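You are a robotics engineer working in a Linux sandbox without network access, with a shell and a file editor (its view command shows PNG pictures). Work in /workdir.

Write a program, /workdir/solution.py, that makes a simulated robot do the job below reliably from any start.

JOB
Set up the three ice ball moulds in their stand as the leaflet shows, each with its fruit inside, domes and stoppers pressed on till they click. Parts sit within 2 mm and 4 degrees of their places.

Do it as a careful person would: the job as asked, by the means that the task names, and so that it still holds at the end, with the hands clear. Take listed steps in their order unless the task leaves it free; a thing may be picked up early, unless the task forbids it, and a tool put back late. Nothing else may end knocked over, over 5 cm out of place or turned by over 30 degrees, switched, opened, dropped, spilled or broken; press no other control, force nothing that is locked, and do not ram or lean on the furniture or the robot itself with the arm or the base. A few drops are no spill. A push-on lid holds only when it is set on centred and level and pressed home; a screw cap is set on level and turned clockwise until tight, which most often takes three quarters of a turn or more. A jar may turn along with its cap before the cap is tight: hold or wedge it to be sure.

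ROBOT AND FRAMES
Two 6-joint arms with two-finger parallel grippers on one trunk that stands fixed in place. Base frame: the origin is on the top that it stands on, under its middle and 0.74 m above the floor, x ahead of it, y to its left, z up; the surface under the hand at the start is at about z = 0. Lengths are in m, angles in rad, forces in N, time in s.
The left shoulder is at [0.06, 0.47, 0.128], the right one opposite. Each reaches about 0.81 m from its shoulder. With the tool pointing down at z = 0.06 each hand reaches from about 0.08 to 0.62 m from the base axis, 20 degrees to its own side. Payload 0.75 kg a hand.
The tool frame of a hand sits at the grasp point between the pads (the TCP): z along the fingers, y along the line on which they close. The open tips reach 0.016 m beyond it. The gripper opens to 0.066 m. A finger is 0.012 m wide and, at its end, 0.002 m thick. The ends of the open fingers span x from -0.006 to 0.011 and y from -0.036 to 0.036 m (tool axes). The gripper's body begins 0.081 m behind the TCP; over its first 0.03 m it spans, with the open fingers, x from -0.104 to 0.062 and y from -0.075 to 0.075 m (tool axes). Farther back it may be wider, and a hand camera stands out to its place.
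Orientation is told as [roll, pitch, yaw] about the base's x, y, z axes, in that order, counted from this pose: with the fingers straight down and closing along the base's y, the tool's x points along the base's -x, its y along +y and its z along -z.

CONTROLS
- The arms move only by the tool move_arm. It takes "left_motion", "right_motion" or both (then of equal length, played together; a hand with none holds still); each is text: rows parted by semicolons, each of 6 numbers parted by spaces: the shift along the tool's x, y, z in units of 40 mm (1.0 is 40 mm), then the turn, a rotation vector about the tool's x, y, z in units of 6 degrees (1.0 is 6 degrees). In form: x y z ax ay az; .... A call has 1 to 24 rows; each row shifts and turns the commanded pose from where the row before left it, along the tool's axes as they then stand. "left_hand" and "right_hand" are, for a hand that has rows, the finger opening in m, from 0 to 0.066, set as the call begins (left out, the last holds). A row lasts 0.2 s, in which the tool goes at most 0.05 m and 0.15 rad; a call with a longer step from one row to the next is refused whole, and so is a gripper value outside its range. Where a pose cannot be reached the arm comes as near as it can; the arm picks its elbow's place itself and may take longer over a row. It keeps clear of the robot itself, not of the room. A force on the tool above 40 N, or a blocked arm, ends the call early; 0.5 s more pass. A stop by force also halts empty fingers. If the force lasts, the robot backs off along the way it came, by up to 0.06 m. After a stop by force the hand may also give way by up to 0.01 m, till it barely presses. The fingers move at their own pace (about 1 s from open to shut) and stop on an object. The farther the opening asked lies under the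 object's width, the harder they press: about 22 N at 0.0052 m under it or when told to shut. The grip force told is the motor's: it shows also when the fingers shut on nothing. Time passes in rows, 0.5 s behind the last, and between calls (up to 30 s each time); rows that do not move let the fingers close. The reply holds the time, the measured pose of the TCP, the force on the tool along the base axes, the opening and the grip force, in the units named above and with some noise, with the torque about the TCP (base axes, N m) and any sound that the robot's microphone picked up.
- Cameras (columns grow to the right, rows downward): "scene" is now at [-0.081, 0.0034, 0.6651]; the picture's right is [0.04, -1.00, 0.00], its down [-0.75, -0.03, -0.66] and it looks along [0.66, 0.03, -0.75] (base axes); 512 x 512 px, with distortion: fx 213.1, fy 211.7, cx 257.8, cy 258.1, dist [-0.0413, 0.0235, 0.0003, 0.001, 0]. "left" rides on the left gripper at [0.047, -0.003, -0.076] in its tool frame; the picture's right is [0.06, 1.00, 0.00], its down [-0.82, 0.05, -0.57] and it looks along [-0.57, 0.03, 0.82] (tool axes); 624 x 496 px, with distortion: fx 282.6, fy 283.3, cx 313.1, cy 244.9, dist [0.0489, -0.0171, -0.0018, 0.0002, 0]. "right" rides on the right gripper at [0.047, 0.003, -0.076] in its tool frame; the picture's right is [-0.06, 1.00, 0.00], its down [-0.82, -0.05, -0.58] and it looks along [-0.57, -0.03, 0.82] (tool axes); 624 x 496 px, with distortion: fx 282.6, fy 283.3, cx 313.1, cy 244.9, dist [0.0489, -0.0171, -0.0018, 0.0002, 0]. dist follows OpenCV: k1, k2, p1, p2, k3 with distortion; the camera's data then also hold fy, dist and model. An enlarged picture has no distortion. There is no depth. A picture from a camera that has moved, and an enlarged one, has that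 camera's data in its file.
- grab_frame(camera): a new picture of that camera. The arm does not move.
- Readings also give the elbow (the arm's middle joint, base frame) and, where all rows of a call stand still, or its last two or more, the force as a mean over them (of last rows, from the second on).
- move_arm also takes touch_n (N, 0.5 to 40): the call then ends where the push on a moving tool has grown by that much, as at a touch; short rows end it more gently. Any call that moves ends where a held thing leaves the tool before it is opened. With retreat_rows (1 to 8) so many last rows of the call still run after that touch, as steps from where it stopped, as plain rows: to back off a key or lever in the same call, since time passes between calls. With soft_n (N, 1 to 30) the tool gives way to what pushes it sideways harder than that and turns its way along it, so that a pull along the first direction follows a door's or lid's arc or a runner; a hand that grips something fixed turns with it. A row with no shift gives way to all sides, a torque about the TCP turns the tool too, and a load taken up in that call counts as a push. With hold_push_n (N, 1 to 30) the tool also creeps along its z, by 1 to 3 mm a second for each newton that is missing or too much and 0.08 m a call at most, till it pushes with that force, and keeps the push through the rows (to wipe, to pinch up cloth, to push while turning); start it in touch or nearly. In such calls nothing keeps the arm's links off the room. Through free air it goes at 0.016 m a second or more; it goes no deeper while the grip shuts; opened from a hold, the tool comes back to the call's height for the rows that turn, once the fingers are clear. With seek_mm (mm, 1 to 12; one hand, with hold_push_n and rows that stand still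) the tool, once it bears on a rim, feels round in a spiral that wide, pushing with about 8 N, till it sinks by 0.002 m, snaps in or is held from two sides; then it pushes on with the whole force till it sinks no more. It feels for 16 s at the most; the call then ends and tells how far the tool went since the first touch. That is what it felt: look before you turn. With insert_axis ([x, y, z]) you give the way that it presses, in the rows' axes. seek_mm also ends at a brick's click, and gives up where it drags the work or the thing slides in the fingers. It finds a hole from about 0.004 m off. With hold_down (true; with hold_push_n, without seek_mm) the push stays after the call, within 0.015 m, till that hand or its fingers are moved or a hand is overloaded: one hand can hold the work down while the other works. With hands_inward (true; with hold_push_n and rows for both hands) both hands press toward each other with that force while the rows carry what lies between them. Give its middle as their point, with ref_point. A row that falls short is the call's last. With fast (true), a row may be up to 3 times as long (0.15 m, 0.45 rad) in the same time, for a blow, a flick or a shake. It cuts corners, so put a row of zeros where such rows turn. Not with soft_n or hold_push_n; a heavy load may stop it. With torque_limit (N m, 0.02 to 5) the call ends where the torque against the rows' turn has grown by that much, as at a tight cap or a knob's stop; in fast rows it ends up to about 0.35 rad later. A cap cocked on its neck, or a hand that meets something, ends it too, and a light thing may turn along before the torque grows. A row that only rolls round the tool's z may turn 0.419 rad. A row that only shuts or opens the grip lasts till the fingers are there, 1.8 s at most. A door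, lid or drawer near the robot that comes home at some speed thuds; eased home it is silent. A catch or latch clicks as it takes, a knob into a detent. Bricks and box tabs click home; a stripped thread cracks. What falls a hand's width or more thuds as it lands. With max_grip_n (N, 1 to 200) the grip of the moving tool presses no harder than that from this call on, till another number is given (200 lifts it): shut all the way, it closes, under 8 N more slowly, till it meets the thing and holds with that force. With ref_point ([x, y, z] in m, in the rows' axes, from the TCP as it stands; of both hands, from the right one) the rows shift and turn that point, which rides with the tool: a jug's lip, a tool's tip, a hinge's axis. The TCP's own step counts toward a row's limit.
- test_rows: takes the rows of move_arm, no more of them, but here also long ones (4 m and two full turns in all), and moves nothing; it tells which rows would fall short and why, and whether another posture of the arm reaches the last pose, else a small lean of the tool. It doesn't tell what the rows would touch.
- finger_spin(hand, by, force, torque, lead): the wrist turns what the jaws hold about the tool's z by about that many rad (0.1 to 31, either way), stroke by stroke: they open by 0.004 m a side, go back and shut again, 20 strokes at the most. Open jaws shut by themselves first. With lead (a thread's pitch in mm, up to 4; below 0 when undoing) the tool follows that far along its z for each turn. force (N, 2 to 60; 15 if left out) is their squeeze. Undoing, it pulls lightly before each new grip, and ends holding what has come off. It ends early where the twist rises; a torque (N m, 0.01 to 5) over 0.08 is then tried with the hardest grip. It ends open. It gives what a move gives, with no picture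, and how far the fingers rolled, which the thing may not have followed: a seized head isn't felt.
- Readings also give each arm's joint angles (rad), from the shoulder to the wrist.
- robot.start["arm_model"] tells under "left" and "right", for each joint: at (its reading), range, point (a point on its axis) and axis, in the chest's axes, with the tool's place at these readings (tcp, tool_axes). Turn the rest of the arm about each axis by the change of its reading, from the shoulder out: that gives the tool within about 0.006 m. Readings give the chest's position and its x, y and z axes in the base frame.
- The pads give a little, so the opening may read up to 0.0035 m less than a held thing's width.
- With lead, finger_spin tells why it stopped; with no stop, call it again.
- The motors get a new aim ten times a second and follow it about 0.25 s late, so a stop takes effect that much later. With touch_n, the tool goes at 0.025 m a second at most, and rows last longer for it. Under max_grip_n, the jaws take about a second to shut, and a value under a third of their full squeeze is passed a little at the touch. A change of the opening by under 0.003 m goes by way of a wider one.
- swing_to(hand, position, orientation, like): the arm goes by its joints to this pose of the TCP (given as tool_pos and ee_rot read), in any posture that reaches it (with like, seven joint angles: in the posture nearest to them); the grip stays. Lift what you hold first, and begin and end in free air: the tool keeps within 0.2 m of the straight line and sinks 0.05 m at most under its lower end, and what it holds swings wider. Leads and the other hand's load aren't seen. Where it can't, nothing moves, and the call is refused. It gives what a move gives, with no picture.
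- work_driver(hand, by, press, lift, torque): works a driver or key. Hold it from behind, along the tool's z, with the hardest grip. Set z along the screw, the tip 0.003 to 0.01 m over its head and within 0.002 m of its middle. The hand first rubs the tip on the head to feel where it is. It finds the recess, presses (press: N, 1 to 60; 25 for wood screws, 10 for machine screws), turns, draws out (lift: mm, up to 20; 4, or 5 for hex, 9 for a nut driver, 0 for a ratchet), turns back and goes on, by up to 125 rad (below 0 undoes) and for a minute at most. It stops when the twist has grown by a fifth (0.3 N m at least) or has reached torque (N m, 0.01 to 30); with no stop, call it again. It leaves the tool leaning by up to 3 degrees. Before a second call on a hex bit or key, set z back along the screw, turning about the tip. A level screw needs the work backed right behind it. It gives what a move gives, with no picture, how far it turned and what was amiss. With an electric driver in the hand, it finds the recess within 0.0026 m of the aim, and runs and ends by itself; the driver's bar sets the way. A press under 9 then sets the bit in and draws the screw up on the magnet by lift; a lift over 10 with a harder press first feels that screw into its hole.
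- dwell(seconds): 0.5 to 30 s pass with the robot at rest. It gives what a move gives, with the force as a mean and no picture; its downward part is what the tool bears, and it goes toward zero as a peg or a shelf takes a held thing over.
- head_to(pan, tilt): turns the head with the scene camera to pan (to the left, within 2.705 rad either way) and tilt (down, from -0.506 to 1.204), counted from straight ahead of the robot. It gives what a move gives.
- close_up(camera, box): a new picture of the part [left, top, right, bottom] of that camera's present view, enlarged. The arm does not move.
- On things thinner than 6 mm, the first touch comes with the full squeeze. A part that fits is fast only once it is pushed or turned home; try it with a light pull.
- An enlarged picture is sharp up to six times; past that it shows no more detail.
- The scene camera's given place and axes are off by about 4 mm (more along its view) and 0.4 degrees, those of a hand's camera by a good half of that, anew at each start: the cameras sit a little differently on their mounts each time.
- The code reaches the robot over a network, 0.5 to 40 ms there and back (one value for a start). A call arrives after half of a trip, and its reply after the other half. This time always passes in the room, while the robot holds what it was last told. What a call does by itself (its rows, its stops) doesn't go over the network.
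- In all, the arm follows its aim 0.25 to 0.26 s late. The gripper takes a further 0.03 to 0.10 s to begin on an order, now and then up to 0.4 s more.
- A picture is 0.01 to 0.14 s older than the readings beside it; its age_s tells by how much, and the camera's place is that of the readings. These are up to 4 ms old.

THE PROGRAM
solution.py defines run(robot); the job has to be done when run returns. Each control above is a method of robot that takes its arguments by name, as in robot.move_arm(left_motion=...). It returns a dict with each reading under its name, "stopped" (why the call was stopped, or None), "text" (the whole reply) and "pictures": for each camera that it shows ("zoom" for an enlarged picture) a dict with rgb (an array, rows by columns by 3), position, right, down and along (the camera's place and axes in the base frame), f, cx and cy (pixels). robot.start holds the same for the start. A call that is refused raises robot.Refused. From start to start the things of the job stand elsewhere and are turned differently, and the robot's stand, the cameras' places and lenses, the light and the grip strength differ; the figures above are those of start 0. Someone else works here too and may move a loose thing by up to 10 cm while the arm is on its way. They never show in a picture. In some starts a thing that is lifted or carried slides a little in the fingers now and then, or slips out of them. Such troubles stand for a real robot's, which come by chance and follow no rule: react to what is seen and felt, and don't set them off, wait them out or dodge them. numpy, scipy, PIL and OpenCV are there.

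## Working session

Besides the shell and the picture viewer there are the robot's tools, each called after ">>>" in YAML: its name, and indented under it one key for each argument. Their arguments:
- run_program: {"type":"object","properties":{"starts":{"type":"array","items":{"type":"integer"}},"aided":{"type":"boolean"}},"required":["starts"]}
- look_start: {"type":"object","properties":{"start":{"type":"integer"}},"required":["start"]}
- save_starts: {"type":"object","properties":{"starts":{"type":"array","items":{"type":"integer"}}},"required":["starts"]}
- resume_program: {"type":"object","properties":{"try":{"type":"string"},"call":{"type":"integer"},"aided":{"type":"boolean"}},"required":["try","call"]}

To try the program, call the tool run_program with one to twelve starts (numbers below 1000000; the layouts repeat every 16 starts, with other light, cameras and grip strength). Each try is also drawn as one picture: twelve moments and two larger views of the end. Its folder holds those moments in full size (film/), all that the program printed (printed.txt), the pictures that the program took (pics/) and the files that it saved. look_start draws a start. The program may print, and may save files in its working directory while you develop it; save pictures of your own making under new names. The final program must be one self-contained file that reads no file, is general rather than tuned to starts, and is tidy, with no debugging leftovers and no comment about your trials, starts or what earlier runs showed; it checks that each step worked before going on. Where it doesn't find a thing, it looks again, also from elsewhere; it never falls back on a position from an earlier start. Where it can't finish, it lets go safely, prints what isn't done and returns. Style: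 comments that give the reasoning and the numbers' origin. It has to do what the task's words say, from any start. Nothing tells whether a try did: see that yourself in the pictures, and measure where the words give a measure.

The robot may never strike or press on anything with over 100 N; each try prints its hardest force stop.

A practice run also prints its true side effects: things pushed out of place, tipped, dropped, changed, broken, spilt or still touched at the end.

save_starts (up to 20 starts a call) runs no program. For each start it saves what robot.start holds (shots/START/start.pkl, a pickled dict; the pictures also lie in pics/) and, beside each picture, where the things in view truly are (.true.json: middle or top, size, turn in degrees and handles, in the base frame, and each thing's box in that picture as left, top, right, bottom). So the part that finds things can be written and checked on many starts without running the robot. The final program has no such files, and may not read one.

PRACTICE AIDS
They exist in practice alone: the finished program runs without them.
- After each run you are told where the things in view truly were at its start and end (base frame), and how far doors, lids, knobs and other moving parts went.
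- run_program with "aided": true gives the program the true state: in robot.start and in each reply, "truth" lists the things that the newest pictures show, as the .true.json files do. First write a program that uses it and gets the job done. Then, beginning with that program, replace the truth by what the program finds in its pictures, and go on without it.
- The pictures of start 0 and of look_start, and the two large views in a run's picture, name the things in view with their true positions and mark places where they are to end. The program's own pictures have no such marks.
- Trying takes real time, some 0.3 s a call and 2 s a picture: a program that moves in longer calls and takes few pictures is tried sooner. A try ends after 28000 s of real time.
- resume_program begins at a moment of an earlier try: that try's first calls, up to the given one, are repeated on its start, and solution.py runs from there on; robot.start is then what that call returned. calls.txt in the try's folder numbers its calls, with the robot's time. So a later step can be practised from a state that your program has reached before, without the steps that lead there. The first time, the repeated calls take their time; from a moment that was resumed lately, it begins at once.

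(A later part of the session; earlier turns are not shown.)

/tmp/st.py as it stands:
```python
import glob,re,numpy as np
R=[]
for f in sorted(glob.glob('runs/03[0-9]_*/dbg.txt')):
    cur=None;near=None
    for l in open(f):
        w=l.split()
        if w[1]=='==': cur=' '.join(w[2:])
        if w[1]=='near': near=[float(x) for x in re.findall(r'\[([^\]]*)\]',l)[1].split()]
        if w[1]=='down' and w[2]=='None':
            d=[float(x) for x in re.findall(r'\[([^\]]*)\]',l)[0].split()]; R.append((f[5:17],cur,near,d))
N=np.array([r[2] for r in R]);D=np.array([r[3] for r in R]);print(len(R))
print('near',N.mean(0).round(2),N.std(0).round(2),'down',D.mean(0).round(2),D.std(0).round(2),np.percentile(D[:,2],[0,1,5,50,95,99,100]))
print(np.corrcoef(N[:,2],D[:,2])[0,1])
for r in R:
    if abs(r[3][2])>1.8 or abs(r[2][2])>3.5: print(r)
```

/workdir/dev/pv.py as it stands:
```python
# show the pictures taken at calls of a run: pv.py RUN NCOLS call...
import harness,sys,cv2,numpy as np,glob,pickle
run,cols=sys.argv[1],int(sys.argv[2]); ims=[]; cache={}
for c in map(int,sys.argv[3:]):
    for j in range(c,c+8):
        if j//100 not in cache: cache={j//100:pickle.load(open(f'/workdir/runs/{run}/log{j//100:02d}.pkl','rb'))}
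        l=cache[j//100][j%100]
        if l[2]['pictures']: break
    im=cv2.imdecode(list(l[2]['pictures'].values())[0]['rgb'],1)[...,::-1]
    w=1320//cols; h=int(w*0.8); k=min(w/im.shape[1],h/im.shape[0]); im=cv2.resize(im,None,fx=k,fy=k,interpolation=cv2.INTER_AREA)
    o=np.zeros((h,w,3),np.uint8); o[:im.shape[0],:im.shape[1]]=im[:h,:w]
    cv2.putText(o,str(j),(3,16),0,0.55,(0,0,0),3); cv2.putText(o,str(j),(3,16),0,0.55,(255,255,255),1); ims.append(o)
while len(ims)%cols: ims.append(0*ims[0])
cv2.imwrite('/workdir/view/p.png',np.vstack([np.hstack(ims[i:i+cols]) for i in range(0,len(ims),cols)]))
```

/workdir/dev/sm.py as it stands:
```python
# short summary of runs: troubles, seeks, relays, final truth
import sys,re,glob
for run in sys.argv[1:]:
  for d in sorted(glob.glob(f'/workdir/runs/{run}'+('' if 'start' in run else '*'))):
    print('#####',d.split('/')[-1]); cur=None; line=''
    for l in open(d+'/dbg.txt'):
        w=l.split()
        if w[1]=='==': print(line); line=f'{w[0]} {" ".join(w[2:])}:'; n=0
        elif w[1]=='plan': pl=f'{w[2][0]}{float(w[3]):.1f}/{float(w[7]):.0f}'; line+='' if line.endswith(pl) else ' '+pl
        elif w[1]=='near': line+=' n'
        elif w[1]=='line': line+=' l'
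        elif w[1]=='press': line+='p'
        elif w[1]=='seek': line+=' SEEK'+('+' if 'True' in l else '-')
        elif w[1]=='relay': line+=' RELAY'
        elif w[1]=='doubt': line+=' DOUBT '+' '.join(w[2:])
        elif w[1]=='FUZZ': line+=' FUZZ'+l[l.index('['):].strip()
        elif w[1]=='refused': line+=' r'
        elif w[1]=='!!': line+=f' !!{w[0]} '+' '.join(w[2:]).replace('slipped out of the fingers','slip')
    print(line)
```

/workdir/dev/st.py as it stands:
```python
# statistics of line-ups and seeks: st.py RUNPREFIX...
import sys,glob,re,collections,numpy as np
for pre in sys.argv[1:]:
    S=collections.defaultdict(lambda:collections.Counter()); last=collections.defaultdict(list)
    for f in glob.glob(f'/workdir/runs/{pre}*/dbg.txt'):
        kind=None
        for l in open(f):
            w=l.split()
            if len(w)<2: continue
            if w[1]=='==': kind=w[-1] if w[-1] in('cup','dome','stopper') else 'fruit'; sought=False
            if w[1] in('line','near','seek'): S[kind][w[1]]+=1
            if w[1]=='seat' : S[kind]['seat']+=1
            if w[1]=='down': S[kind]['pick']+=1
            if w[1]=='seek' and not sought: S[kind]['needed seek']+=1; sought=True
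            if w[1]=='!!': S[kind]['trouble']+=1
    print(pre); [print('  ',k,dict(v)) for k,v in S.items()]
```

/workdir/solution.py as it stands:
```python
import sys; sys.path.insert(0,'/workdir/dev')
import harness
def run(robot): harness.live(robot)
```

>>> run_program:
  starts: [424,425,426,427,428,429,430,431,432,433,438,439]
  aided: true

```text
start 424: the program ran to its end; ended at 729 s after 533 calls; force stops 0; side effects: none; picture: runs/043_start424/film.png
truly, at the start (base frame, m): mould cup middle [0.19, 0.362, 0.018], turned -66.0 degrees; cherry middle [0.437, 0.437, 0.011], turned -17.0 degrees; mould cup middle [0.421, 0.266, 0.029], turned 70.0 degrees; melon ball middle [0.198, 0.266, 0.012], turned 62.0 degrees; mould cup middle [0.27, 0.424, 0.029], turned -92.0 degrees; green grape middle [0.4, 0.074, 0.01], turned 167.0 degrees; mould dome middle [0.212, -0.252, 0.028], turned -14.0 degrees; mould stopper middle [0.175, 0.088, 0.012], turned 149.0 degrees; mould dome middle [0.396, -0.042, 0.021], turned -157.0 degrees; mould stopper middle [0.425, -0.116, 0.012], turned 14.0 degrees; mould dome middle [0.394, -0.32, 0.032], turned 68.0 degrees; mould stopper middle [0.428, 0.023, 0.012], turned 174.0 degrees; fruit board middle [0.325, 0.318, 0.007], turned -90.0 degrees; ice mould stand middle [0.28, 0.05, 0.012], turned -90.0 degrees; ice ball moulds leaflet middle [0.578, 0.034, 0.133], turned -90.0 degrees; dome board middle [0.332, -0.244, 0.01], turned -104.0 degrees
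truly, at the end (base frame, m): mould cup middle [0.285, 0.126, 0.028], turned -111.0 degrees; mould cup middle [0.285, 0.05, 0.028], turned 101.0 degrees; mould cup middle [0.286, -0.026, 0.028], turned -137.0 degrees; green grape middle [0.285, -0.026, 0.026], turned -177.0 degrees; mould dome middle [0.285, 0.126, 0.06], turned -120.0 degrees; mould stopper middle [0.285, 0.126, 0.083], turned 149.0 degrees; mould dome middle [0.285, 0.05, 0.06], turned -142.0 degrees; mould stopper middle [0.285, 0.05, 0.083], turned -77.0 degrees; mould dome middle [0.286, -0.026, 0.06], turned 126.0 degrees; mould stopper middle [0.286, -0.026, 0.083], turned -156.0 degrees; fruit board middle [0.325, 0.318, 0.007], turned -90.0 degrees; dome board middle [0.332, -0.244, 0.01], turned -104.0 degrees; checked tea towel middle [0.267, 0.699, 0.019], its own corners [[0.354, 0.665, 0.01], [0.28, 0.741, 0.001], [0.174, 0.782, 0.001], [0.284, 0.634, 0.042]], 20% lying open; cocktail napkin middle [0.105, 0.698, 0.015], its own corners [[0.082, 0.72, 0.004], [0.071, 0.82, 0.001], [0.094, 0.636, 0.033], [0.187, 0.652, 0.001]], 32% lying open
Looking again: the teal dome slipped out of the fingers.
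Looking again: the pink stopper cannot be made out in the hand.
All three moulds are set up.

start 425: the program ran to its end; ended at 23 s after 38 calls; force stops 0; side effects: none; picture: runs/043_start425/film.png
truly, at the start (base frame, m): mould cup middle [0.202, 0.414, 0.024], turned -157.0 degrees; cherry middle [0.187, 0.202, 0.011], turned -145.0 degrees; mould cup middle [0.398, 0.13, 0.018], turned 77.0 degrees; melon ball middle [0.286, 0.27, 0.023], turned -61.0 degrees; mould cup middle [0.42, 0.354, 0.029], turned -114.0 degrees; green grape middle [0.404, 0.459, 0.01], turned -16.0 degrees; mould dome middle [0.354, -0.361, 0.028], turned 92.0 degrees; mould stopper middle [0.27, -0.137, 0.023], turned -92.0 degrees; mould dome middle [0.167, -0.336, 0.026], turned 142.0 degrees; mould stopper middle [0.45, -0.326, 0.012], turned 10.0 degrees; mould dome middle [0.175, -0.158, 0.027], turned 54.0 degrees; mould stopper middle [0.414, -0.032, 0.012], turned -90.0 degrees; dome board middle [0.291, -0.232, 0.01], turned -93.0 degrees; ice mould stand middle [0.28, 0.05, 0.012], turned -90.0 degrees; fruit board middle [0.325, 0.312, 0.007], turned -90.0 degrees; ice ball moulds leaflet middle [0.582, 0.054, 0.133], turned -89.0 degrees
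truly, at the end (base frame, m): mould cup middle [0.202, 0.414, 0.024], turned -157.0 degrees; cherry middle [0.187, 0.202, 0.011], turned -145.0 degrees; mould cup middle [0.398, 0.13, 0.018], turned 77.0 degrees; melon ball middle [0.286, 0.27, 0.023], turned -61.0 degrees; mould cup middle [0.42, 0.354, 0.029], turned -114.0 degrees; green grape middle [0.404, 0.459, 0.01], turned -16.0 degrees; mould dome middle [0.354, -0.361, 0.028], turned 92.0 degrees; mould stopper middle [0.27, -0.137, 0.023], turned -92.0 degrees; mould dome middle [0.167, -0.336, 0.026], turned 142.0 degrees; mould stopper middle [0.45, -0.326, 0.012], turned 10.0 degrees; mould dome middle [0.175, -0.158, 0.027], turned 54.0 degrees; mould stopper middle [0.414, -0.032, 0.012], turned -90.0 degrees; fruit board middle [0.325, 0.312, 0.007], turned -90.0 degrees; dome board middle [0.291, -0.232, 0.01], turned -93.0 degrees; checked tea towel middle [0.267, 0.7, 0.019], its own corners [[0.354, 0.665, 0.01], [0.28, 0.741, 0.001], [0.174, 0.782, 0.001], [0.284, 0.634, 0.042]], 20% lying open; cocktail napkin middle [0.105, 0.698, 0.015], its own corners [[0.082, 0.72, 0.004], [0.071, 0.82, 0.001], [0.094, 0.636, 0.033], [0.187, 0.652, 0.001]], 32% lying open
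Looking again: the left camera does not make out its fingers.
Looking again: the left camera does not make out its fingers.
Looking again: the left camera does not make out its fingers.
Looking again: the left camera does not make out its fingers.
Looking again: the left camera does not make out its fingers.
Looking again: the left camera does not make out its fingers.
Looking again: the left camera does not make out its fingers.
Looking again: the left camera does not make out its fingers.
Looking again: the left camera does not make out its fingers.
Not in place: blue cup, pink cup, teal cup, cherry, melon ball, grape, blue dome, pink dome, teal dome, blue stopper, pink stopper, teal stopper.

start 426: the program ran to its end; ended at 582 s after 419 calls; force stops 0; side effects: none; picture: runs/043_start426/film.png
truly, at the start (base frame, m): mould cup middle [0.4, 0.343, 0.024], turned 78.0 degrees; cherry middle [0.345, 0.178, 0.011], turned 77.0 degrees; mould cup middle [0.282, 0.328, 0.029], turned 26.0 degrees; melon ball middle [0.175, 0.401, 0.023], turned -13.0 degrees; mould cup middle [0.136, 0.277, 0.018], turned 25.0 degrees; green grape middle [0.358, 0.47, 0.01], turned 96.0 degrees; mould dome middle [0.124, -0.194, 0.021], turned -49.0 degrees; mould stopper middle [0.362, -0.266, 0.023], turned 136.0 degrees; mould dome middle [0.346, -0.198, 0.032], turned -87.0 degrees; mould stopper middle [0.19, -0.26, 0.023], turned -70.0 degrees; mould dome middle [0.375, 0.055, 0.021], turned -168.0 degrees; mould stopper middle [0.122, -0.098, 0.012], turned 64.0 degrees; ice mould stand middle [0.23, 0.05, 0.012], turned -90.0 degrees; fruit board middle [0.275, 0.318, 0.007], turned -90.0 degrees; ice ball moulds leaflet middle [0.553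, 0.083, 0.133], turned -92.0 degrees; dome board middle [0.275, -0.218, 0.01], turned -90.0 degrees
truly, at the end (base frame, m): mould cup middle [0.234, 0.126, 0.028], turned -8.0 degrees; cherry middle [0.234, 0.126, 0.027], turned 97.0 degrees; mould cup middle [0.236, 0.05, 0.028], turned -20.0 degrees; mould cup middle [0.235, -0.026, 0.028], turned -20.0 degrees; green grape middle [0.235, -0.025, 0.026], turned 21.0 degrees; mould dome middle [0.234, 0.126, 0.06], turned -85.0 degrees; mould stopper middle [0.234, 0.126, 0.083], turned -150.0 degrees; mould dome middle [0.236, 0.05, 0.06], turned -58.0 degrees; mould stopper middle [0.236, 0.05, 0.083], turned -72.0 degrees; mould dome middle [0.235, -0.026, 0.06], turned 177.0 degrees; mould stopper middle [0.235, -0.026, 0.083], turned 63.0 degrees; fruit board middle [0.275, 0.318, 0.007], turned -90.0 degrees; dome board middle [0.275, -0.218, 0.01], turned -90.0 degrees; checked tea towel middle [0.217, 0.699, 0.019], its own corners [[0.304, 0.665, 0.01], [0.23, 0.741, 0.001], [0.124, 0.782, 0.001], [0.234, 0.634, 0.042]], 20% lying open; ice ball moulds leaflet middle [0.553, 0.083, 0.133], turned -92.0 degrees
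Looking again: the fingers met something at the melon ball.
All three moulds are set up.

start 427: the program ran to its end; ended at 616 s after 422 calls; force stops 0; side effects: none; picture: runs/043_start427/film.png
truly, at the start (base frame, m): mould cup middle [0.143, 0.35, 0.018], turned -16.0 degrees; cherry middle [0.399, 0.408, 0.011], turned -19.0 degrees; mould cup middle [0.241, 0.44, 0.026], turned -141.0 degrees; melon ball middle [0.191, 0.182, 0.012], turned -174.0 degrees; mould cup middle [0.35, 0.069, 0.018], turned 53.0 degrees; green grape middle [0.139, 0.27, 0.01], turned -71.0 degrees; mould dome middle [0.382, -0.325, 0.027], turned 19.0 degrees; mould stopper middle [0.225, -0.358, 0.012], turned 41.0 degrees; mould dome middle [0.121, -0.092, 0.021], turned -146.0 degrees; mould stopper middle [0.222, -0.115, 0.023], turned 38.0 degrees; mould dome middle [0.275, -0.181, 0.032], turned -171.0 degrees; mould stopper middle [0.294, -0.281, 0.023], turned -127.0 degrees; ice mould stand middle [0.23, 0.05, 0.012], turned -90.0 degrees; dome board middle [0.275, -0.218, 0.01], turned -90.0 degrees; ice ball moulds leaflet middle [0.514, 0.045, 0.133], turned -93.0 degrees; fruit board middle [0.275, 0.318, 0.007], turned -90.0 degrees
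truly, at the end (base frame, m): mould cup middle [0.235, 0.127, 0.028], turned -16.0 degrees; cherry middle [0.236, 0.126, 0.027], turned -64.0 degrees; mould cup middle [0.235, 0.051, 0.028], turned 70.0 degrees; mould cup middle [0.234, -0.026, 0.028], turned 38.0 degrees; mould dome middle [0.235, 0.127, 0.06], turned 105.0 degrees; mould stopper middle [0.235, 0.127, 0.083], turned 10.0 degrees; mould dome middle [0.235, 0.051, 0.06], turned -145.0 degrees; mould stopper middle [0.235, 0.051, 0.083], turned 70.0 degrees; mould dome middle [0.234, -0.026, 0.06], turned -162.0 degrees; mould stopper middle [0.234, -0.026, 0.083], turned -97.0 degrees; fruit board middle [0.275, 0.318, 0.007], turned -90.0 degrees; dome board middle [0.275, -0.218, 0.01], turned -90.0 degrees; checked tea towel middle [0.217, 0.7, 0.019], its own corners [[0.304, 0.665, 0.01], [0.23, 0.741, 0.001], [0.124, 0.782, 0.001], [0.234, 0.634, 0.042]], 20% lying open
Looking again: the teal cup has moved.
Looking again: the teal cup slipped out of the fingers.
All three moulds are set up.

start 428: the program ran to its end; ended at 589 s after 419 calls; force stops 0; side effects: none; picture: runs/043_start428/film.png
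truly, at the start (base frame, m): mould cup middle [0.431, 0.405, 0.029], turned 103.0 degrees; cherry middle [0.253, 0.404, 0.022], turned -100.0 degrees; mould cup middle [0.417, 0.254, 0.029], turned -67.0 degrees; melon ball middle [0.357, 0.102, 0.012], turned 89.0 degrees; mould cup middle [0.232, 0.482, 0.018], turned -114.0 degrees; green grape middle [0.172, 0.236, 0.01], turned -168.0 degrees; mould dome middle [0.202, -0.374, 0.026], turned 158.0 degrees; mould stopper middle [0.438, -0.334, 0.012], turned 75.0 degrees; mould dome middle [0.174, -0.065, 0.021], turned 55.0 degrees; mould stopper middle [0.345, -0.387, 0.009], turned 11.0 degrees; mould dome middle [0.346, -0.174, 0.032], turned -95.0 degrees; mould stopper middle [0.43, -0.036, 0.012], turned -36.0 degrees; ice mould stand middle [0.28, 0.05, 0.012], turned -90.0 degrees; dome board middle [0.306, -0.256, 0.01], turned -78.0 degrees; ice ball moulds leaflet middle [0.596, 0.063, 0.133], turned -94.0 degrees; fruit board middle [0.339, 0.339, 0.007], turned -88.0 degrees
truly, at the end (base frame, m): mould cup middle [0.285, 0.126, 0.028], turned 27.0 degrees; mould cup middle [0.285, 0.05, 0.028], turned -112.0 degrees; melon ball middle [0.286, 0.05, 0.028], turned 59.0 degrees; mould cup middle [0.285, -0.025, 0.028], turned -113.0 degrees; mould dome middle [0.285, 0.126, 0.06], turned 60.0 degrees; mould stopper middle [0.285, 0.126, 0.083], turned 151.0 degrees; mould dome middle [0.285, 0.05, 0.06], turned 70.0 degrees; mould stopper middle [0.285, 0.05, 0.083], turned 45.0 degrees; mould dome middle [0.285, -0.025, 0.06], turned -81.0 degrees; mould stopper middle [0.285, -0.025, 0.083], turned -34.0 degrees; fruit board middle [0.339, 0.339, 0.007], turned -88.0 degrees; dome board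 middle [0.306, -0.256, 0.01], turned -78.0 degrees; checked tea towel middle [0.267, 0.699, 0.019], its own corners [[0.354, 0.665, 0.01], [0.28, 0.741, 0.001], [0.174, 0.782, 0.001], [0.284, 0.634, 0.042]], 20% lying open; cocktail napkin middle [0.105, 0.698, 0.015], its own corners [[0.082, 0.72, 0.004], [0.071, 0.82, 0.001], [0.094, 0.636, 0.033], [0.187, 0.652, 0.001]], 32% lying open
Looking again: the blue cup slipped out of the fingers.
All three moulds are set up.

start 429: the program ran to its end; ended at 578 s after 417 calls; force stops 0; side effects: none; picture: runs/043_start429/film.png
truly, at the start (base frame, m): mould cup middle [0.38, 0.241, 0.029], turned 159.0 degrees; cherry middle [0.438, 0.181, 0.011], turned 179.0 degrees; mould cup middle [0.477, 0.323, 0.023], turned 33.0 degrees; melon ball middle [0.259, 0.444, 0.023], turned 120.0 degrees; mould cup middle [0.39, 0.057, 0.018], turned 17.0 degrees; green grape middle [0.299, 0.367, 0.021], turned 19.0 degrees; mould dome middle [0.399, -0.383, 0.022], turned 105.0 degrees; mould stopper middle [0.39, -0.069, 0.012], turned 79.0 degrees; mould dome middle [0.176, -0.054, 0.021], turned 177.0 degrees; mould stopper middle [0.41, -0.217, 0.009], turned 79.0 degrees; mould dome middle [0.207, -0.39, 0.021], turned 38.0 degrees; mould stopper middle [0.291, -0.342, 0.023], turned -135.0 degrees; dome board middle [0.289, -0.245, 0.01], turned -92.0 degrees; ice ball moulds leaflet middle [0.588, 0.034, 0.133], turned -86.0 degrees; ice mould stand middle [0.28, 0.05, 0.012], turned -90.0 degrees; fruit board middle [0.35, 0.33, 0.007], turned -93.0 degrees
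truly, at the end (base frame, m): mould cup middle [0.285, 0.126, 0.028], turned 128.0 degrees; cherry middle [0.285, 0.125, 0.027], turned -152.0 degrees; mould cup middle [0.285, 0.05, 0.028], turned -74.0 degrees; melon ball middle [0.285, 0.05, 0.028], turned 59.0 degrees; mould cup middle [0.286, -0.025, 0.028], turned 18.0 degrees; green grape middle [0.285, -0.024, 0.026], turned 34.0 degrees; mould dome middle [0.285, 0.126, 0.06], turned -163.0 degrees; mould stopper middle [0.285, 0.126, 0.083], turned 139.0 degrees; mould dome middle [0.285, 0.05, 0.06], turned -169.0 degrees; mould stopper middle [0.285, 0.05, 0.083], turned 46.0 degrees; mould dome middle [0.286, -0.025, 0.06], turned 69.0 degrees; mould stopper middle [0.286, -0.025, 0.083], turned -46.0 degrees; fruit board middle [0.35, 0.33, 0.007], turned -93.0 degrees; dome board middle [0.289, -0.245, 0.01], turned -92.0 degrees; checked tea towel middle [0.267, 0.699, 0.019], its own corners [[0.354, 0.665, 0.01], [0.28, 0.741, 0.001], [0.174, 0.782, 0.001], [0.284, 0.634, 0.042]], 20% lying open; cocktail napkin middle [0.105, 0.698, 0.015], its own corners [[0.082, 0.72, 0.004], [0.071, 0.82, 0.001], [0.094, 0.636, 0.033], [0.187, 0.652, 0.001]], 32% lying open
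All three moulds are set up.

start 430: the program ran to its end; ended at 563 s after 385 calls; force stops 0; side effects: none; picture: runs/043_start430/film.png
truly, at the start (base frame, m): mould cup middle [0.474, 0.317, 0.018], turned 26.0 degrees; cherry middle [0.206, 0.241, 0.011], turned 87.0 degrees; mould cup middle [0.288, 0.399, 0.029], turned 2.0 degrees; melon ball middle [0.175, 0.099, 0.012], turned 166.0 degrees; mould cup middle [0.399, 0.412, 0.029], turned -174.0 degrees; green grape middle [0.355, 0.32, 0.021], turned 93.0 degrees; mould dome middle [0.402, -0.332, 0.029], turned 24.0 degrees; mould stopper middle [0.365, -0.035, 0.012], turned -10.0 degrees; mould dome middle [0.229, -0.219, 0.029], turned -37.0 degrees; mould stopper middle [0.47, -0.247, 0.012], turned 56.0 degrees; mould dome middle [0.401, -0.126, 0.032], turned 30.0 degrees; mould stopper middle [0.177, -0.302, 0.012], turned 1.0 degrees; dome board middle [0.339, -0.211, 0.01], turned -90.0 degrees; ice mould stand middle [0.28, 0.05, 0.012], turned -90.0 degrees; fruit board middle [0.335, 0.304, 0.007], turned -86.0 degrees; ice ball moulds leaflet middle [0.604, 0.02, 0.133], turned -89.0 degrees
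truly, at the end (base frame, m): mould cup middle [0.285, 0.126, 0.028], turned -4.0 degrees; mould cup middle [0.284, 0.05, 0.028], turned -14.0 degrees; mould cup middle [0.284, -0.026, 0.028], turned 123.0 degrees; green grape middle [0.285, -0.025, 0.026], turned 46.0 degrees; mould dome middle [0.285, 0.126, 0.06], turned -169.0 degrees; mould stopper middle [0.285, 0.126, 0.083], turned -40.0 degrees; mould dome middle [0.284, 0.05, 0.06], turned -147.0 degrees; mould stopper middle [0.284, 0.05, 0.083], turned 86.0 degrees; mould dome middle [0.284, -0.026, 0.06], turned 39.0 degrees; mould stopper middle [0.284, -0.026, 0.083], turned -43.0 degrees; fruit board middle [0.335, 0.304, 0.007], turned -86.0 degrees; dome board middle [0.339, -0.211, 0.01], turned -90.0 degrees; checked tea towel middle [0.267, 0.699, 0.019], its own corners [[0.354, 0.665, 0.01], [0.28, 0.741, 0.001], [0.174, 0.782, 0.001], [0.284, 0.634, 0.042]], 20% lying open; cocktail napkin middle [0.105, 0.698, 0.015], its own corners [[0.082, 0.72, 0.004], [0.071, 0.82, 0.001], [0.094, 0.636, 0.033], [0.187, 0.652, 0.001]], 32% lying open
All three moulds are set up.

start 431: the program ran to its end; ended at 706 s after 530 calls; force stops 0; side effects: none; picture: runs/043_start431/film.png
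truly, at the start (base frame, m): mould cup middle [0.222, 0.33, 0.029], turned 171.0 degrees; cherry middle [0.296, 0.369, 0.022], turned -35.0 degrees; mould cup middle [0.318, 0.22, 0.029], turned -61.0 degrees; melon ball middle [0.172, 0.125, 0.012], turned -159.0 degrees; mould cup middle [0.439, 0.444, 0.018], turned -28.0 degrees; green grape middle [0.171, 0.194, 0.01], turned -22.0 degrees; mould dome middle [0.345, -0.301, 0.032], turned 170.0 degrees; mould stopper middle [0.36, 0.02, 0.012], turned -128.0 degrees; mould dome middle [0.405, -0.115, 0.032], turned -2.0 degrees; mould stopper middle [0.206, -0.277, 0.012], turned 23.0 degrees; mould dome middle [0.288, -0.384, 0.021], turned -5.0 degrees; mould stopper middle [0.322, -0.106, 0.023], turned -124.0 degrees; ice mould stand middle [0.28, 0.05, 0.012], turned -90.0 degrees; fruit board middle [0.316, 0.315, 0.007], turned -94.0 degrees; dome board middle [0.335, -0.216, 0.01], turned -86.0 degrees; ice ball moulds leaflet middle [0.602, 0.027, 0.133], turned -93.0 degrees
truly, at the end (base frame, m): mould cup middle [0.285, 0.126, 0.028], turned 142.0 degrees; cherry middle [0.285, 0.126, 0.027], turned -65.0 degrees; mould cup middle [0.285, 0.05, 0.028], turned -91.0 degrees; mould cup middle [0.285, -0.025, 0.028], turned -163.0 degrees; mould dome middle [0.285, 0.126, 0.06], turned -115.0 degrees; mould stopper middle [0.285, 0.126, 0.083], turned 14.0 degrees; mould dome middle [0.285, 0.05, 0.06], turned 13.0 degrees; mould stopper middle [0.285, 0.05, 0.083], turned 98.0 degrees; mould dome middle [0.285, -0.025, 0.06], turned 38.0 degrees; mould stopper middle [0.285, -0.025, 0.083], turned -124.0 degrees; fruit board middle [0.316, 0.315, 0.007], turned -94.0 degrees; dome board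 middle [0.335, -0.216, 0.01], turned -86.0 degrees; checked tea towel middle [0.267, 0.699, 0.019], its own corners [[0.354, 0.665, 0.01], [0.28, 0.741, 0.001], [0.174, 0.782, 0.001], [0.284, 0.634, 0.042]], 20% lying open; cocktail napkin middle [0.105, 0.698, 0.015], its own corners [[0.082, 0.72, 0.004], [0.071, 0.82, 0.001], [0.094, 0.636, 0.033], [0.187, 0.652, 0.001]], 32% lying open
Looking again: the blue stopper has moved.
All three moulds are set up.

start 432: the program ran to its end; ended at 526 s after 381 calls; force stops 0; side effects: none; picture: runs/043_start432/film.png
truly, at the start (base frame, m): mould cup middle [0.421, 0.399, 0.029], turned -146.0 degrees; cherry middle [0.178, 0.232, 0.011], turned -111.0 degrees; mould cup middle [0.245, 0.399, 0.026], turned -146.0 degrees; melon ball middle [0.305, 0.237, 0.023], turned 162.0 degrees; mould cup middle [0.182, 0.12, 0.018], turned 166.0 degrees; green grape middle [0.366, 0.114, 0.01], turned -134.0 degrees; mould dome middle [0.211, -0.314, 0.027], turned -20.0 degrees; mould stopper middle [0.304, -0.255, 0.023], turned 77.0 degrees; mould dome middle [0.299, -0.375, 0.021], turned -9.0 degrees; mould stopper middle [0.171, -0.212, 0.012], turned -44.0 degrees; mould dome middle [0.386, 0.007, 0.021], turned 32.0 degrees; mould stopper middle [0.193, -0.14, 0.012], turned 128.0 degrees; dome board middle [0.325, -0.218, 0.01], turned -90.0 degrees; fruit board middle [0.352, 0.331, 0.007], turned -93.0 degrees; ice mould stand middle [0.28, 0.05, 0.012], turned -90.0 degrees; ice ball moulds leaflet middle [0.584, 0.04, 0.133], turned -93.0 degrees
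truly, at the end (base frame, m): mould cup middle [0.285, 0.126, 0.028], turned 170.0 degrees; mould cup middle [0.285, 0.05, 0.028], turned 153.0 degrees; melon ball middle [0.285, 0.05, 0.028], turned 149.0 degrees; mould cup middle [0.285, -0.026, 0.028], turned 106.0 degrees; green grape middle [0.285, -0.025, 0.026], turned -164.0 degrees; mould dome middle [0.285, 0.126, 0.06], turned -134.0 degrees; mould stopper middle [0.285, 0.126, 0.083], turned -58.0 degrees; mould dome middle [0.285, 0.05, 0.06], turned 20.0 degrees; mould stopper middle [0.285, 0.05, 0.083], turned -44.0 degrees; mould dome middle [0.285, -0.026, 0.06], turned 17.0 degrees; mould stopper middle [0.285, -0.026, 0.083], turned -173.0 degrees; fruit board middle [0.352, 0.331, 0.007], turned -93.0 degrees; dome board middle [0.325, -0.218, 0.01], turned -90.0 degrees; checked tea towel middle [0.267, 0.7, 0.019], its own corners [[0.354, 0.665, 0.01], [0.28, 0.741, 0.001], [0.174, 0.782, 0.001], [0.284, 0.634, 0.042]], 20% lying open; cocktail napkin middle [0.105, 0.698, 0.015], its own corners [[0.082, 0.72, 0.004], [0.071, 0.82, 0.001], [0.094, 0.636, 0.033], [0.187, 0.652, 0.001]], 32% lying open; ice mould stand middle [0.28, 0.05, 0.012], turned -90.0 degrees
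All three moulds are set up.

start 433: the program ran to its end; ended at 491 s after 375 calls; force stops 0; side effects: none; picture: runs/043_start433/film.png
truly, at the start (base frame, m): mould cup middle [0.42, -0.02, 0.018], turned 41.0 degrees; cherry middle [0.231, 0.393, 0.022], turned 87.0 degrees; mould cup middle [0.174, 0.079, 0.018], turned 179.0 degrees; melon ball middle [0.371, 0.286, 0.023], turned -85.0 degrees; mould cup middle [0.425, 0.178, 0.018], turned 73.0 degrees; green grape middle [0.315, 0.463, 0.01], turned -151.0 degrees; mould dome middle [0.301, -0.377, 0.021], turned 46.0 degrees; mould stopper middle [0.417, -0.291, 0.023], turned -34.0 degrees; mould dome middle [0.403, 0.089, 0.021], turned -72.0 degrees; mould stopper middle [0.186, -0.043, 0.012], turned 123.0 degrees; mould dome middle [0.324, -0.23, 0.032], turned 173.0 degrees; mould stopper middle [0.432, -0.087, 0.012], turned 162.0 degrees; dome board middle [0.323, -0.204, 0.01], turned -92.0 degrees; ice mould stand middle [0.28, 0.05, 0.012], turned -90.0 degrees; ice ball moulds leaflet middle [0.578, 0.046, 0.133], turned -89.0 degrees; fruit board middle [0.325, 0.318, 0.007], turned -90.0 degrees
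truly, at the end (base frame, m): mould cup middle [0.285, 0.126, 0.028], turned 37.0 degrees; mould cup middle [0.285, 0.05, 0.028], turned -166.0 degrees; melon ball middle [0.286, 0.051, 0.028], turned -115.0 degrees; mould cup middle [0.285, -0.026, 0.028], turned 57.0 degrees; mould dome middle [0.285, 0.126, 0.06], turned 139.0 degrees; mould stopper middle [0.285, 0.126, 0.083], turned 57.0 degrees; mould dome middle [0.285, 0.05, 0.06], turned -86.0 degrees; mould stopper middle [0.285, 0.05, 0.083], turned -163.0 degrees; mould dome middle [0.285, -0.026, 0.06], turned -157.0 degrees; mould stopper middle [0.285, -0.026, 0.083], turned -169.0 degrees; fruit board middle [0.325, 0.318, 0.007], turned -90.0 degrees; dome board middle [0.323, -0.204, 0.01], turned -92.0 degrees; checked tea towel middle [0.267, 0.7, 0.019], its own corners [[0.354, 0.665, 0.01], [0.28, 0.741, 0.001], [0.174, 0.782, 0.001], [0.284, 0.634, 0.042]], 20% lying open; cocktail napkin middle [0.105, 0.698, 0.015], its own corners [[0.082, 0.72, 0.004], [0.071, 0.82, 0.001], [0.094, 0.636, 0.033], [0.187, 0.652, 0.001]], 32% lying open; ice mould stand middle [0.28, 0.05, 0.012], turned -90.0 degrees
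All three moulds are set up.

start 438: the program ran to its end; ended at 695 s after 465 calls; force stops 0; side effects: none; picture: runs/043_start438/film.png
truly, at the start (base frame, m): mould cup middle [0.27, 0.475, 0.018], turned -90.0 degrees; cherry middle [0.088, 0.199, 0.011], turned 27.0 degrees; mould cup middle [0.305, 0.164, 0.018], turned -16.0 degrees; melon ball middle [0.245, 0.4, 0.023], turned -127.0 degrees; mould cup middle [0.098, 0.337, 0.018], turned -37.0 degrees; green grape middle [0.27, 0.352, 0.021], turned -174.0 degrees; mould dome middle [0.085, -0.293, 0.021], turned 154.0 degrees; mould stopper middle [0.17, -0.33, 0.023], turned -96.0 degrees; mould dome middle [0.3, -0.133, 0.032], turned 44.0 degrees; mould stopper middle [0.152, -0.249, 0.023], turned -26.0 degrees; mould dome middle [0.103, -0.188, 0.028], turned 158.0 degrees; mould stopper middle [0.342, 0.04, 0.012], turned 125.0 degrees; fruit board middle [0.228, 0.318, 0.007], turned -90.0 degrees; dome board middle [0.22, -0.226, 0.01], turned -84.0 degrees; ice ball moulds leaflet middle [0.504, 0.067, 0.133], turned -89.0 degrees; ice mould stand middle [0.18, 0.05, 0.012], turned -90.0 degrees
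truly, at the end (base frame, m): mould cup middle [0.185, 0.126, 0.028], turned -136.0 degrees; mould cup middle [0.185, 0.05, 0.028], turned -64.0 degrees; melon ball middle [0.184, 0.051, 0.028], turned -175.0 degrees; mould cup middle [0.185, -0.026, 0.028], turned -37.0 degrees; green grape middle [0.185, -0.026, 0.026], turned 141.0 degrees; mould dome middle [0.185, 0.126, 0.06], turned -102.0 degrees; mould stopper middle [0.185, 0.126, 0.083], turned 38.0 degrees; mould dome middle [0.185, 0.05, 0.06], turned 56.0 degrees; mould stopper middle [0.185, 0.05, 0.083], turned -116.0 degrees; mould dome middle [0.185, -0.026, 0.06], turned 64.0 degrees; mould stopper middle [0.185, -0.026, 0.084], turned 87.0 degrees; fruit board middle [0.228, 0.318, 0.007], turned -90.0 degrees; dome board middle [0.22, -0.226, 0.01], turned -84.0 degrees; checked tea towel middle [0.167, 0.699, 0.019], its own corners [[0.254, 0.665, 0.01], [0.18, 0.741, 0.001], [0.074, 0.782, 0.001], [0.184, 0.634, 0.042]], 20% lying open; ice ball moulds leaflet middle [0.504, 0.067, 0.133], turned -89.0 degrees
Looking again: the left camera does not make out the stand.
All three moulds are set up.

start 439: the program ran to its end; ended at 618 s after 417 calls; force stops 0; side effects: none; picture: runs/043_start439/film.png
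truly, at the start (base frame, m): mould cup middle [0.339, 0.295, 0.029], turned -151.0 degrees; cherry middle [0.256, 0.328, 0.022], turned 8.0 degrees; mould cup middle [0.4, 0.067, 0.018], turned 42.0 degrees; melon ball middle [0.178, 0.299, 0.012], turned 101.0 degrees; mould cup middle [0.233, 0.449, 0.024], turned 145.0 degrees; green grape middle [0.331, 0.472, 0.01], turned -83.0 degrees; mould dome middle [0.411, -0.364, 0.021], turned 95.0 degrees; mould stopper middle [0.446, -0.123, 0.009], turned -86.0 degrees; mould dome middle [0.456, -0.279, 0.021], turned 162.0 degrees; mould stopper middle [0.356, -0.367, 0.012], turned -33.0 degrees; mould dome middle [0.341, -0.261, 0.032], turned 41.0 degrees; mould stopper middle [0.189, -0.03, 0.012], turned 32.0 degrees; dome board middle [0.325, -0.218, 0.01], turned -90.0 degrees; fruit board middle [0.319, 0.311, 0.007], turned -93.0 degrees; ice mould stand middle [0.28, 0.05, 0.012], turned -90.0 degrees; ice ball moulds leaflet middle [0.583, 0.021, 0.133], turned -85.0 degrees
truly, at the end (base frame, m): mould cup middle [0.286, 0.126, 0.028], turned 178.0 degrees; mould cup middle [0.285, 0.05, 0.028], turned 57.0 degrees; mould cup middle [0.285, -0.026, 0.028], turned -8.0 degrees; mould dome middle [0.286, 0.126, 0.06], turned 125.0 degrees; mould stopper middle [0.286, 0.126, 0.083], turned -47.0 degrees; mould dome middle [0.285, 0.05, 0.06], turned -170.0 degrees; mould stopper middle [0.285, 0.05, 0.083], turned 28.0 degrees; mould dome middle [0.285, -0.026, 0.06], turned 52.0 degrees; mould stopper middle [0.285, -0.026, 0.083], turned -14.0 degrees; fruit board middle [0.319, 0.311, 0.007], turned -93.0 degrees; dome board middle [0.325, -0.218, 0.01], turned -90.0 degrees; checked tea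 towel middle [0.267, 0.699, 0.019], its own corners [[0.354, 0.665, 0.01], [0.28, 0.741, 0.001], [0.174, 0.782, 0.001], [0.284, 0.634, 0.042]], 20% lying open; cocktail napkin middle [0.105, 0.698, 0.015], its own corners [[0.082, 0.72, 0.004], [0.071, 0.82, 0.001], [0.094, 0.636, 0.033], [0.187, 0.652, 0.001]], 32% lying open
All three moulds are set up.
```

```bash
cd /workdir; cp dev/built_041.py solution.py; python3 dev/st.py 043; python3 dev/sm.py 043 | grep -v "^$" | grep -E "#####|!!|SEEK-|RELAY|l l l l"
```

```text
043
   cup {'near': 40, 'pick': 38, 'seat': 37, 'line': 83, 'trouble': 3, 'seek': 5, 'needed seek': 5}
   fruit {'near': 50, 'pick': 34, 'seat': 33, 'line': 73, 'trouble': 1}
   dome {'near': 36, 'pick': 34, 'seat': 34, 'line': 76, 'seek': 11, 'needed seek': 9, 'trouble': 1}
   stopper {'near': 55, 'pick': 40, 'seat': 41, 'line': 85, 'trouble': 2, 'seek': 7, 'needed seek': 4}
   None {'trouble': 10}
##### 043_start424
281 teal dome: r0.0/0 n !!294 the teal dome slip
357 pink stopper: r12.3/160 r12.2/160 n n RELAY
386 pink stopper: r11.2/90 r10.5/90 n RELAY
412 pink stopper: r7.5/50 r5.7/50 n !!427 the pink stopper cannot be made out in the hand RELAY
437 pink stopper: r12.7/160 r12.3/160 n n RELAY
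499 teal stopper: l0.7/10 n n l l l lppp
##### 043_start425
 !!6 the left camera does not make out its fingers !!10 the left camera does not make out its fingers !!14 the left camera does not make out its fingers !!18 the left camera does not make out its fingers !!22 the left camera does not make out its fingers !!26 the left camera does not make out its fingers !!30 the left camera does not make out its fingers !!34 the left camera does not make out its fingers !!38 the left camera does not make out its fingers
##### 043_start426
155 melon ball: l0.6/0 n !!162 the fingers met something at the melon ball
204 grape: l1.2/0 n l l l l
235 blue dome: r1.2/20 n l l l lpp SEEK+
325 blue stopper: r1.5/20 n n l l l l lppp
##### 043_start427
70 pink cup: l0.9/10 l0.8/10 n l l l lpppp
103 teal cup: l0.6/0 !!109 the teal cup has moved
114 teal cup: l0.7/0 l0.8/0 n n !!130 the teal cup slip
364 pink stopper: r0.4/10 n l l l lpppp
##### 043_start428
33 blue cup: l0.5/0 n !!46 the blue cup slip
##### 043_start429
240 pink dome: l0.0/0 l0.1/0 n n l l l lppp
330 pink stopper: r11.0/100 r10.5/100 n RELAY
##### 043_start430
234 pink dome: r0.6/10 n l lpp SEEK- SEEK+
##### 043_start431
394 blue stopper: l0.3/0 !!400 the blue stopper has moved
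405 blue stopper: l12.1/80 l11.1/80 n n n RELAY
##### 043_start432
##### 043_start433
##### 043_start438
 !!34 the left camera does not make out the stand
400 teal stopper: l0.3/0 n n l lpppp SEEK- SEEK- l lpppp SEEK- SEEK- l lpppp
##### 043_start439
269 teal dome: r0.0/0 n l lpp SEEK- SEEK+
300 blue stopper: r11.5/90 r10.7/90 n RELAY
```

```bash
cd /workdir; cmp solution.py dev/built_041.py && echo "solution = built_041"; head -12 runs/043_start425/dbg.txt | cut -c1-160; grep -h fingers runs/0{35,37,39,43}_*/dbg.txt | grep -v "!!" | awk '{print $3,$4}' | sort -k2 -n | uniq -c | head -24; grep -n "def finger_edges" -B32 -A28 dev/src/*.py | cut -d- -f3- | cut -c1-150; python3 dev/pv.py 043_start425 2 6 10 2>&1 | tail -1
```

```text
solution = built_041
6 fingers left 0.50 [3.8 -0.4 -1.2] [0.09 0.04 -0.04]
6 !! the left camera does not make out its fingers
10 fingers left 0.50 [3.8 -0.4 -1.2] [0.09 0.04 -0.04]
10 !! the left camera does not make out its fingers
14 fingers left 0.50 [3.8 -0.4 -1.2] [0.09 0.04 -0.04]
14 !! the left camera does not make out its fingers
18 fingers left 0.50 [3.8 -0.4 -1.2] [0.09 0.04 -0.04]
18 !! the left camera does not make out its fingers
22 fingers left 0.50 [3.8 -0.4 -1.2] [0.09 0.04 -0.04]
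22 !! the left camera does not make out its fingers
26 fingers left 0.50 [3.8 -0.4 -1.2] [0.09 0.04 -0.04]
26 !! the left camera does not make out its fingers
      9 left 0.50
      1 left 0.95
      3 right 0.95
      3 left 0.96
      2 right 0.96
      3 left 0.97
      4 right 0.97
     10 left 0.98
      9 right 0.98
     16 left 0.99
     14 right 0.99

def fit_stand_widely(view, guess, mounted):
    """The stand's pose, and the fit's quality, where the camera may be some degrees and centimetres off."""
    fits = []
    for shift in np.vstack([np.zeros(3), 0.018 * circle(6), 0.036 * circle(10)]):
        pose, _, _ = fit_stand(view, shifted(guess, shift), mounted, [0.012] * 3 + [0.06] * 3, 0.018)
        pose, _, quality = fit_stand(view, pose, mounted, [0.006] * 3 + [0.03] * 3, 0.005)
        fits.append((pose, quality))
        if quality > 0.55:
            break
    return max(fits, key=lambda fit: fit[1])


# ---------------------------------------------------------------- the fingers

# One finger in the tool frame, with y counted outward from its pad: the corners of the tip, and
# the lines that run back from them (measured in the hand cameras' pictures).
TIP_FRONT, TIP_BACK = np.array([8.0, 0.3, 16]) * MM, np.array([-1.75, 0, 16]) * MM
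BACK_LINE, OUTER_LINE = np.array([-20.45, 5.7, -56]) * MM, np.array([5.8, 15, -31]) * MM
TIPS = np.array([3, 0, 16]) * MM                     # the point between the fingertips


def both_fingers(points, opening):
    points = np.asarray(points) + [0, opening / 2, 0]
    return points, points * [1, -1, 1]


def finger_hulls(opening):
    return both_fingers([TIP_FRONT, TIP_BACK, TIP_BACK + 1.3 * BACK_LINE, TIP_FRONT + 1.3 * OUTER_LINE,
                         np.array([14, 60, -45]) * MM, np.array([-20, 60, -55]) * MM], opening)


dev/src/b_vision2.py:117:def finger_edges(opening):
    lines = [(np.array([7.5, 0, 16]) * MM, np.array([-9.25, 0, 0]) * MM, [0, -1, 0], np.linspace(0.2, 0.8, 8)),
             (TIP_BACK, BACK_LINE, [0, -1, 0], np.linspace(0.05, 0.9, 25)),
             (np.array([8.3, 0.6, 16]) * MM, OUTER_LINE, [1, 0, 1], np.linspace(0.05, 0.9, 25))]
    points = np.vstack([start + run * shares[:, None] for start, run, _, shares in lines])
    tangents = np.vstack([np.tile(unit(run), (len(shares), 1)) for _, run, _, shares in lines])
    across = np.vstack([np.tile(unit(out), (len(shares), 1)) for _, _, out, shares in lines])
    return Edges(np.vstack(both_fingers(points, opening)), np.vstack(both_fingers(tangents, 0)),
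                 np.vstack(both_fingers(across, 0)), "dark", bold=True)


# ---------------------------------------------------------------- loose parts

FRUITS = {"blue": ("cherry", 22), "pink": ("melon ball", 24), "teal": ("grape", 20)}       # diameters, mm
SHAPES = {"cup": CUP, "dome": DOME, "stopper": STOPPER}
BOARD_TOP = 11 * MM


def axes_at(tilt, count):
    return [np.sin(tilt * DEG) * out + np.cos(tilt * DEG) * UP for out in circle(count)]


# How a part usually rests: standing, leaning on a board's edge, on its side, or on its head.
LEANING = axes_at(13, 6) + axes_at(24, 10)
RESTING_AXES = {"cup": [UP] + LEANING + axes_at(90, 10) + [-UP],
                "dome": [UP] + LEANING + axes_at(85, 8) + axes_at(125, 8) + [-UP],
                "stopper": [UP] + axes_at(90, 18) + [-UP]}
# A cup or dome that has fallen may lean on something any way.
ANY_AXES = [axis for tilt in range(0, 181, 15) for axis in axes_at(tilt, max(1, int(24.5 * np.sin(tilt * DEG))))]
```

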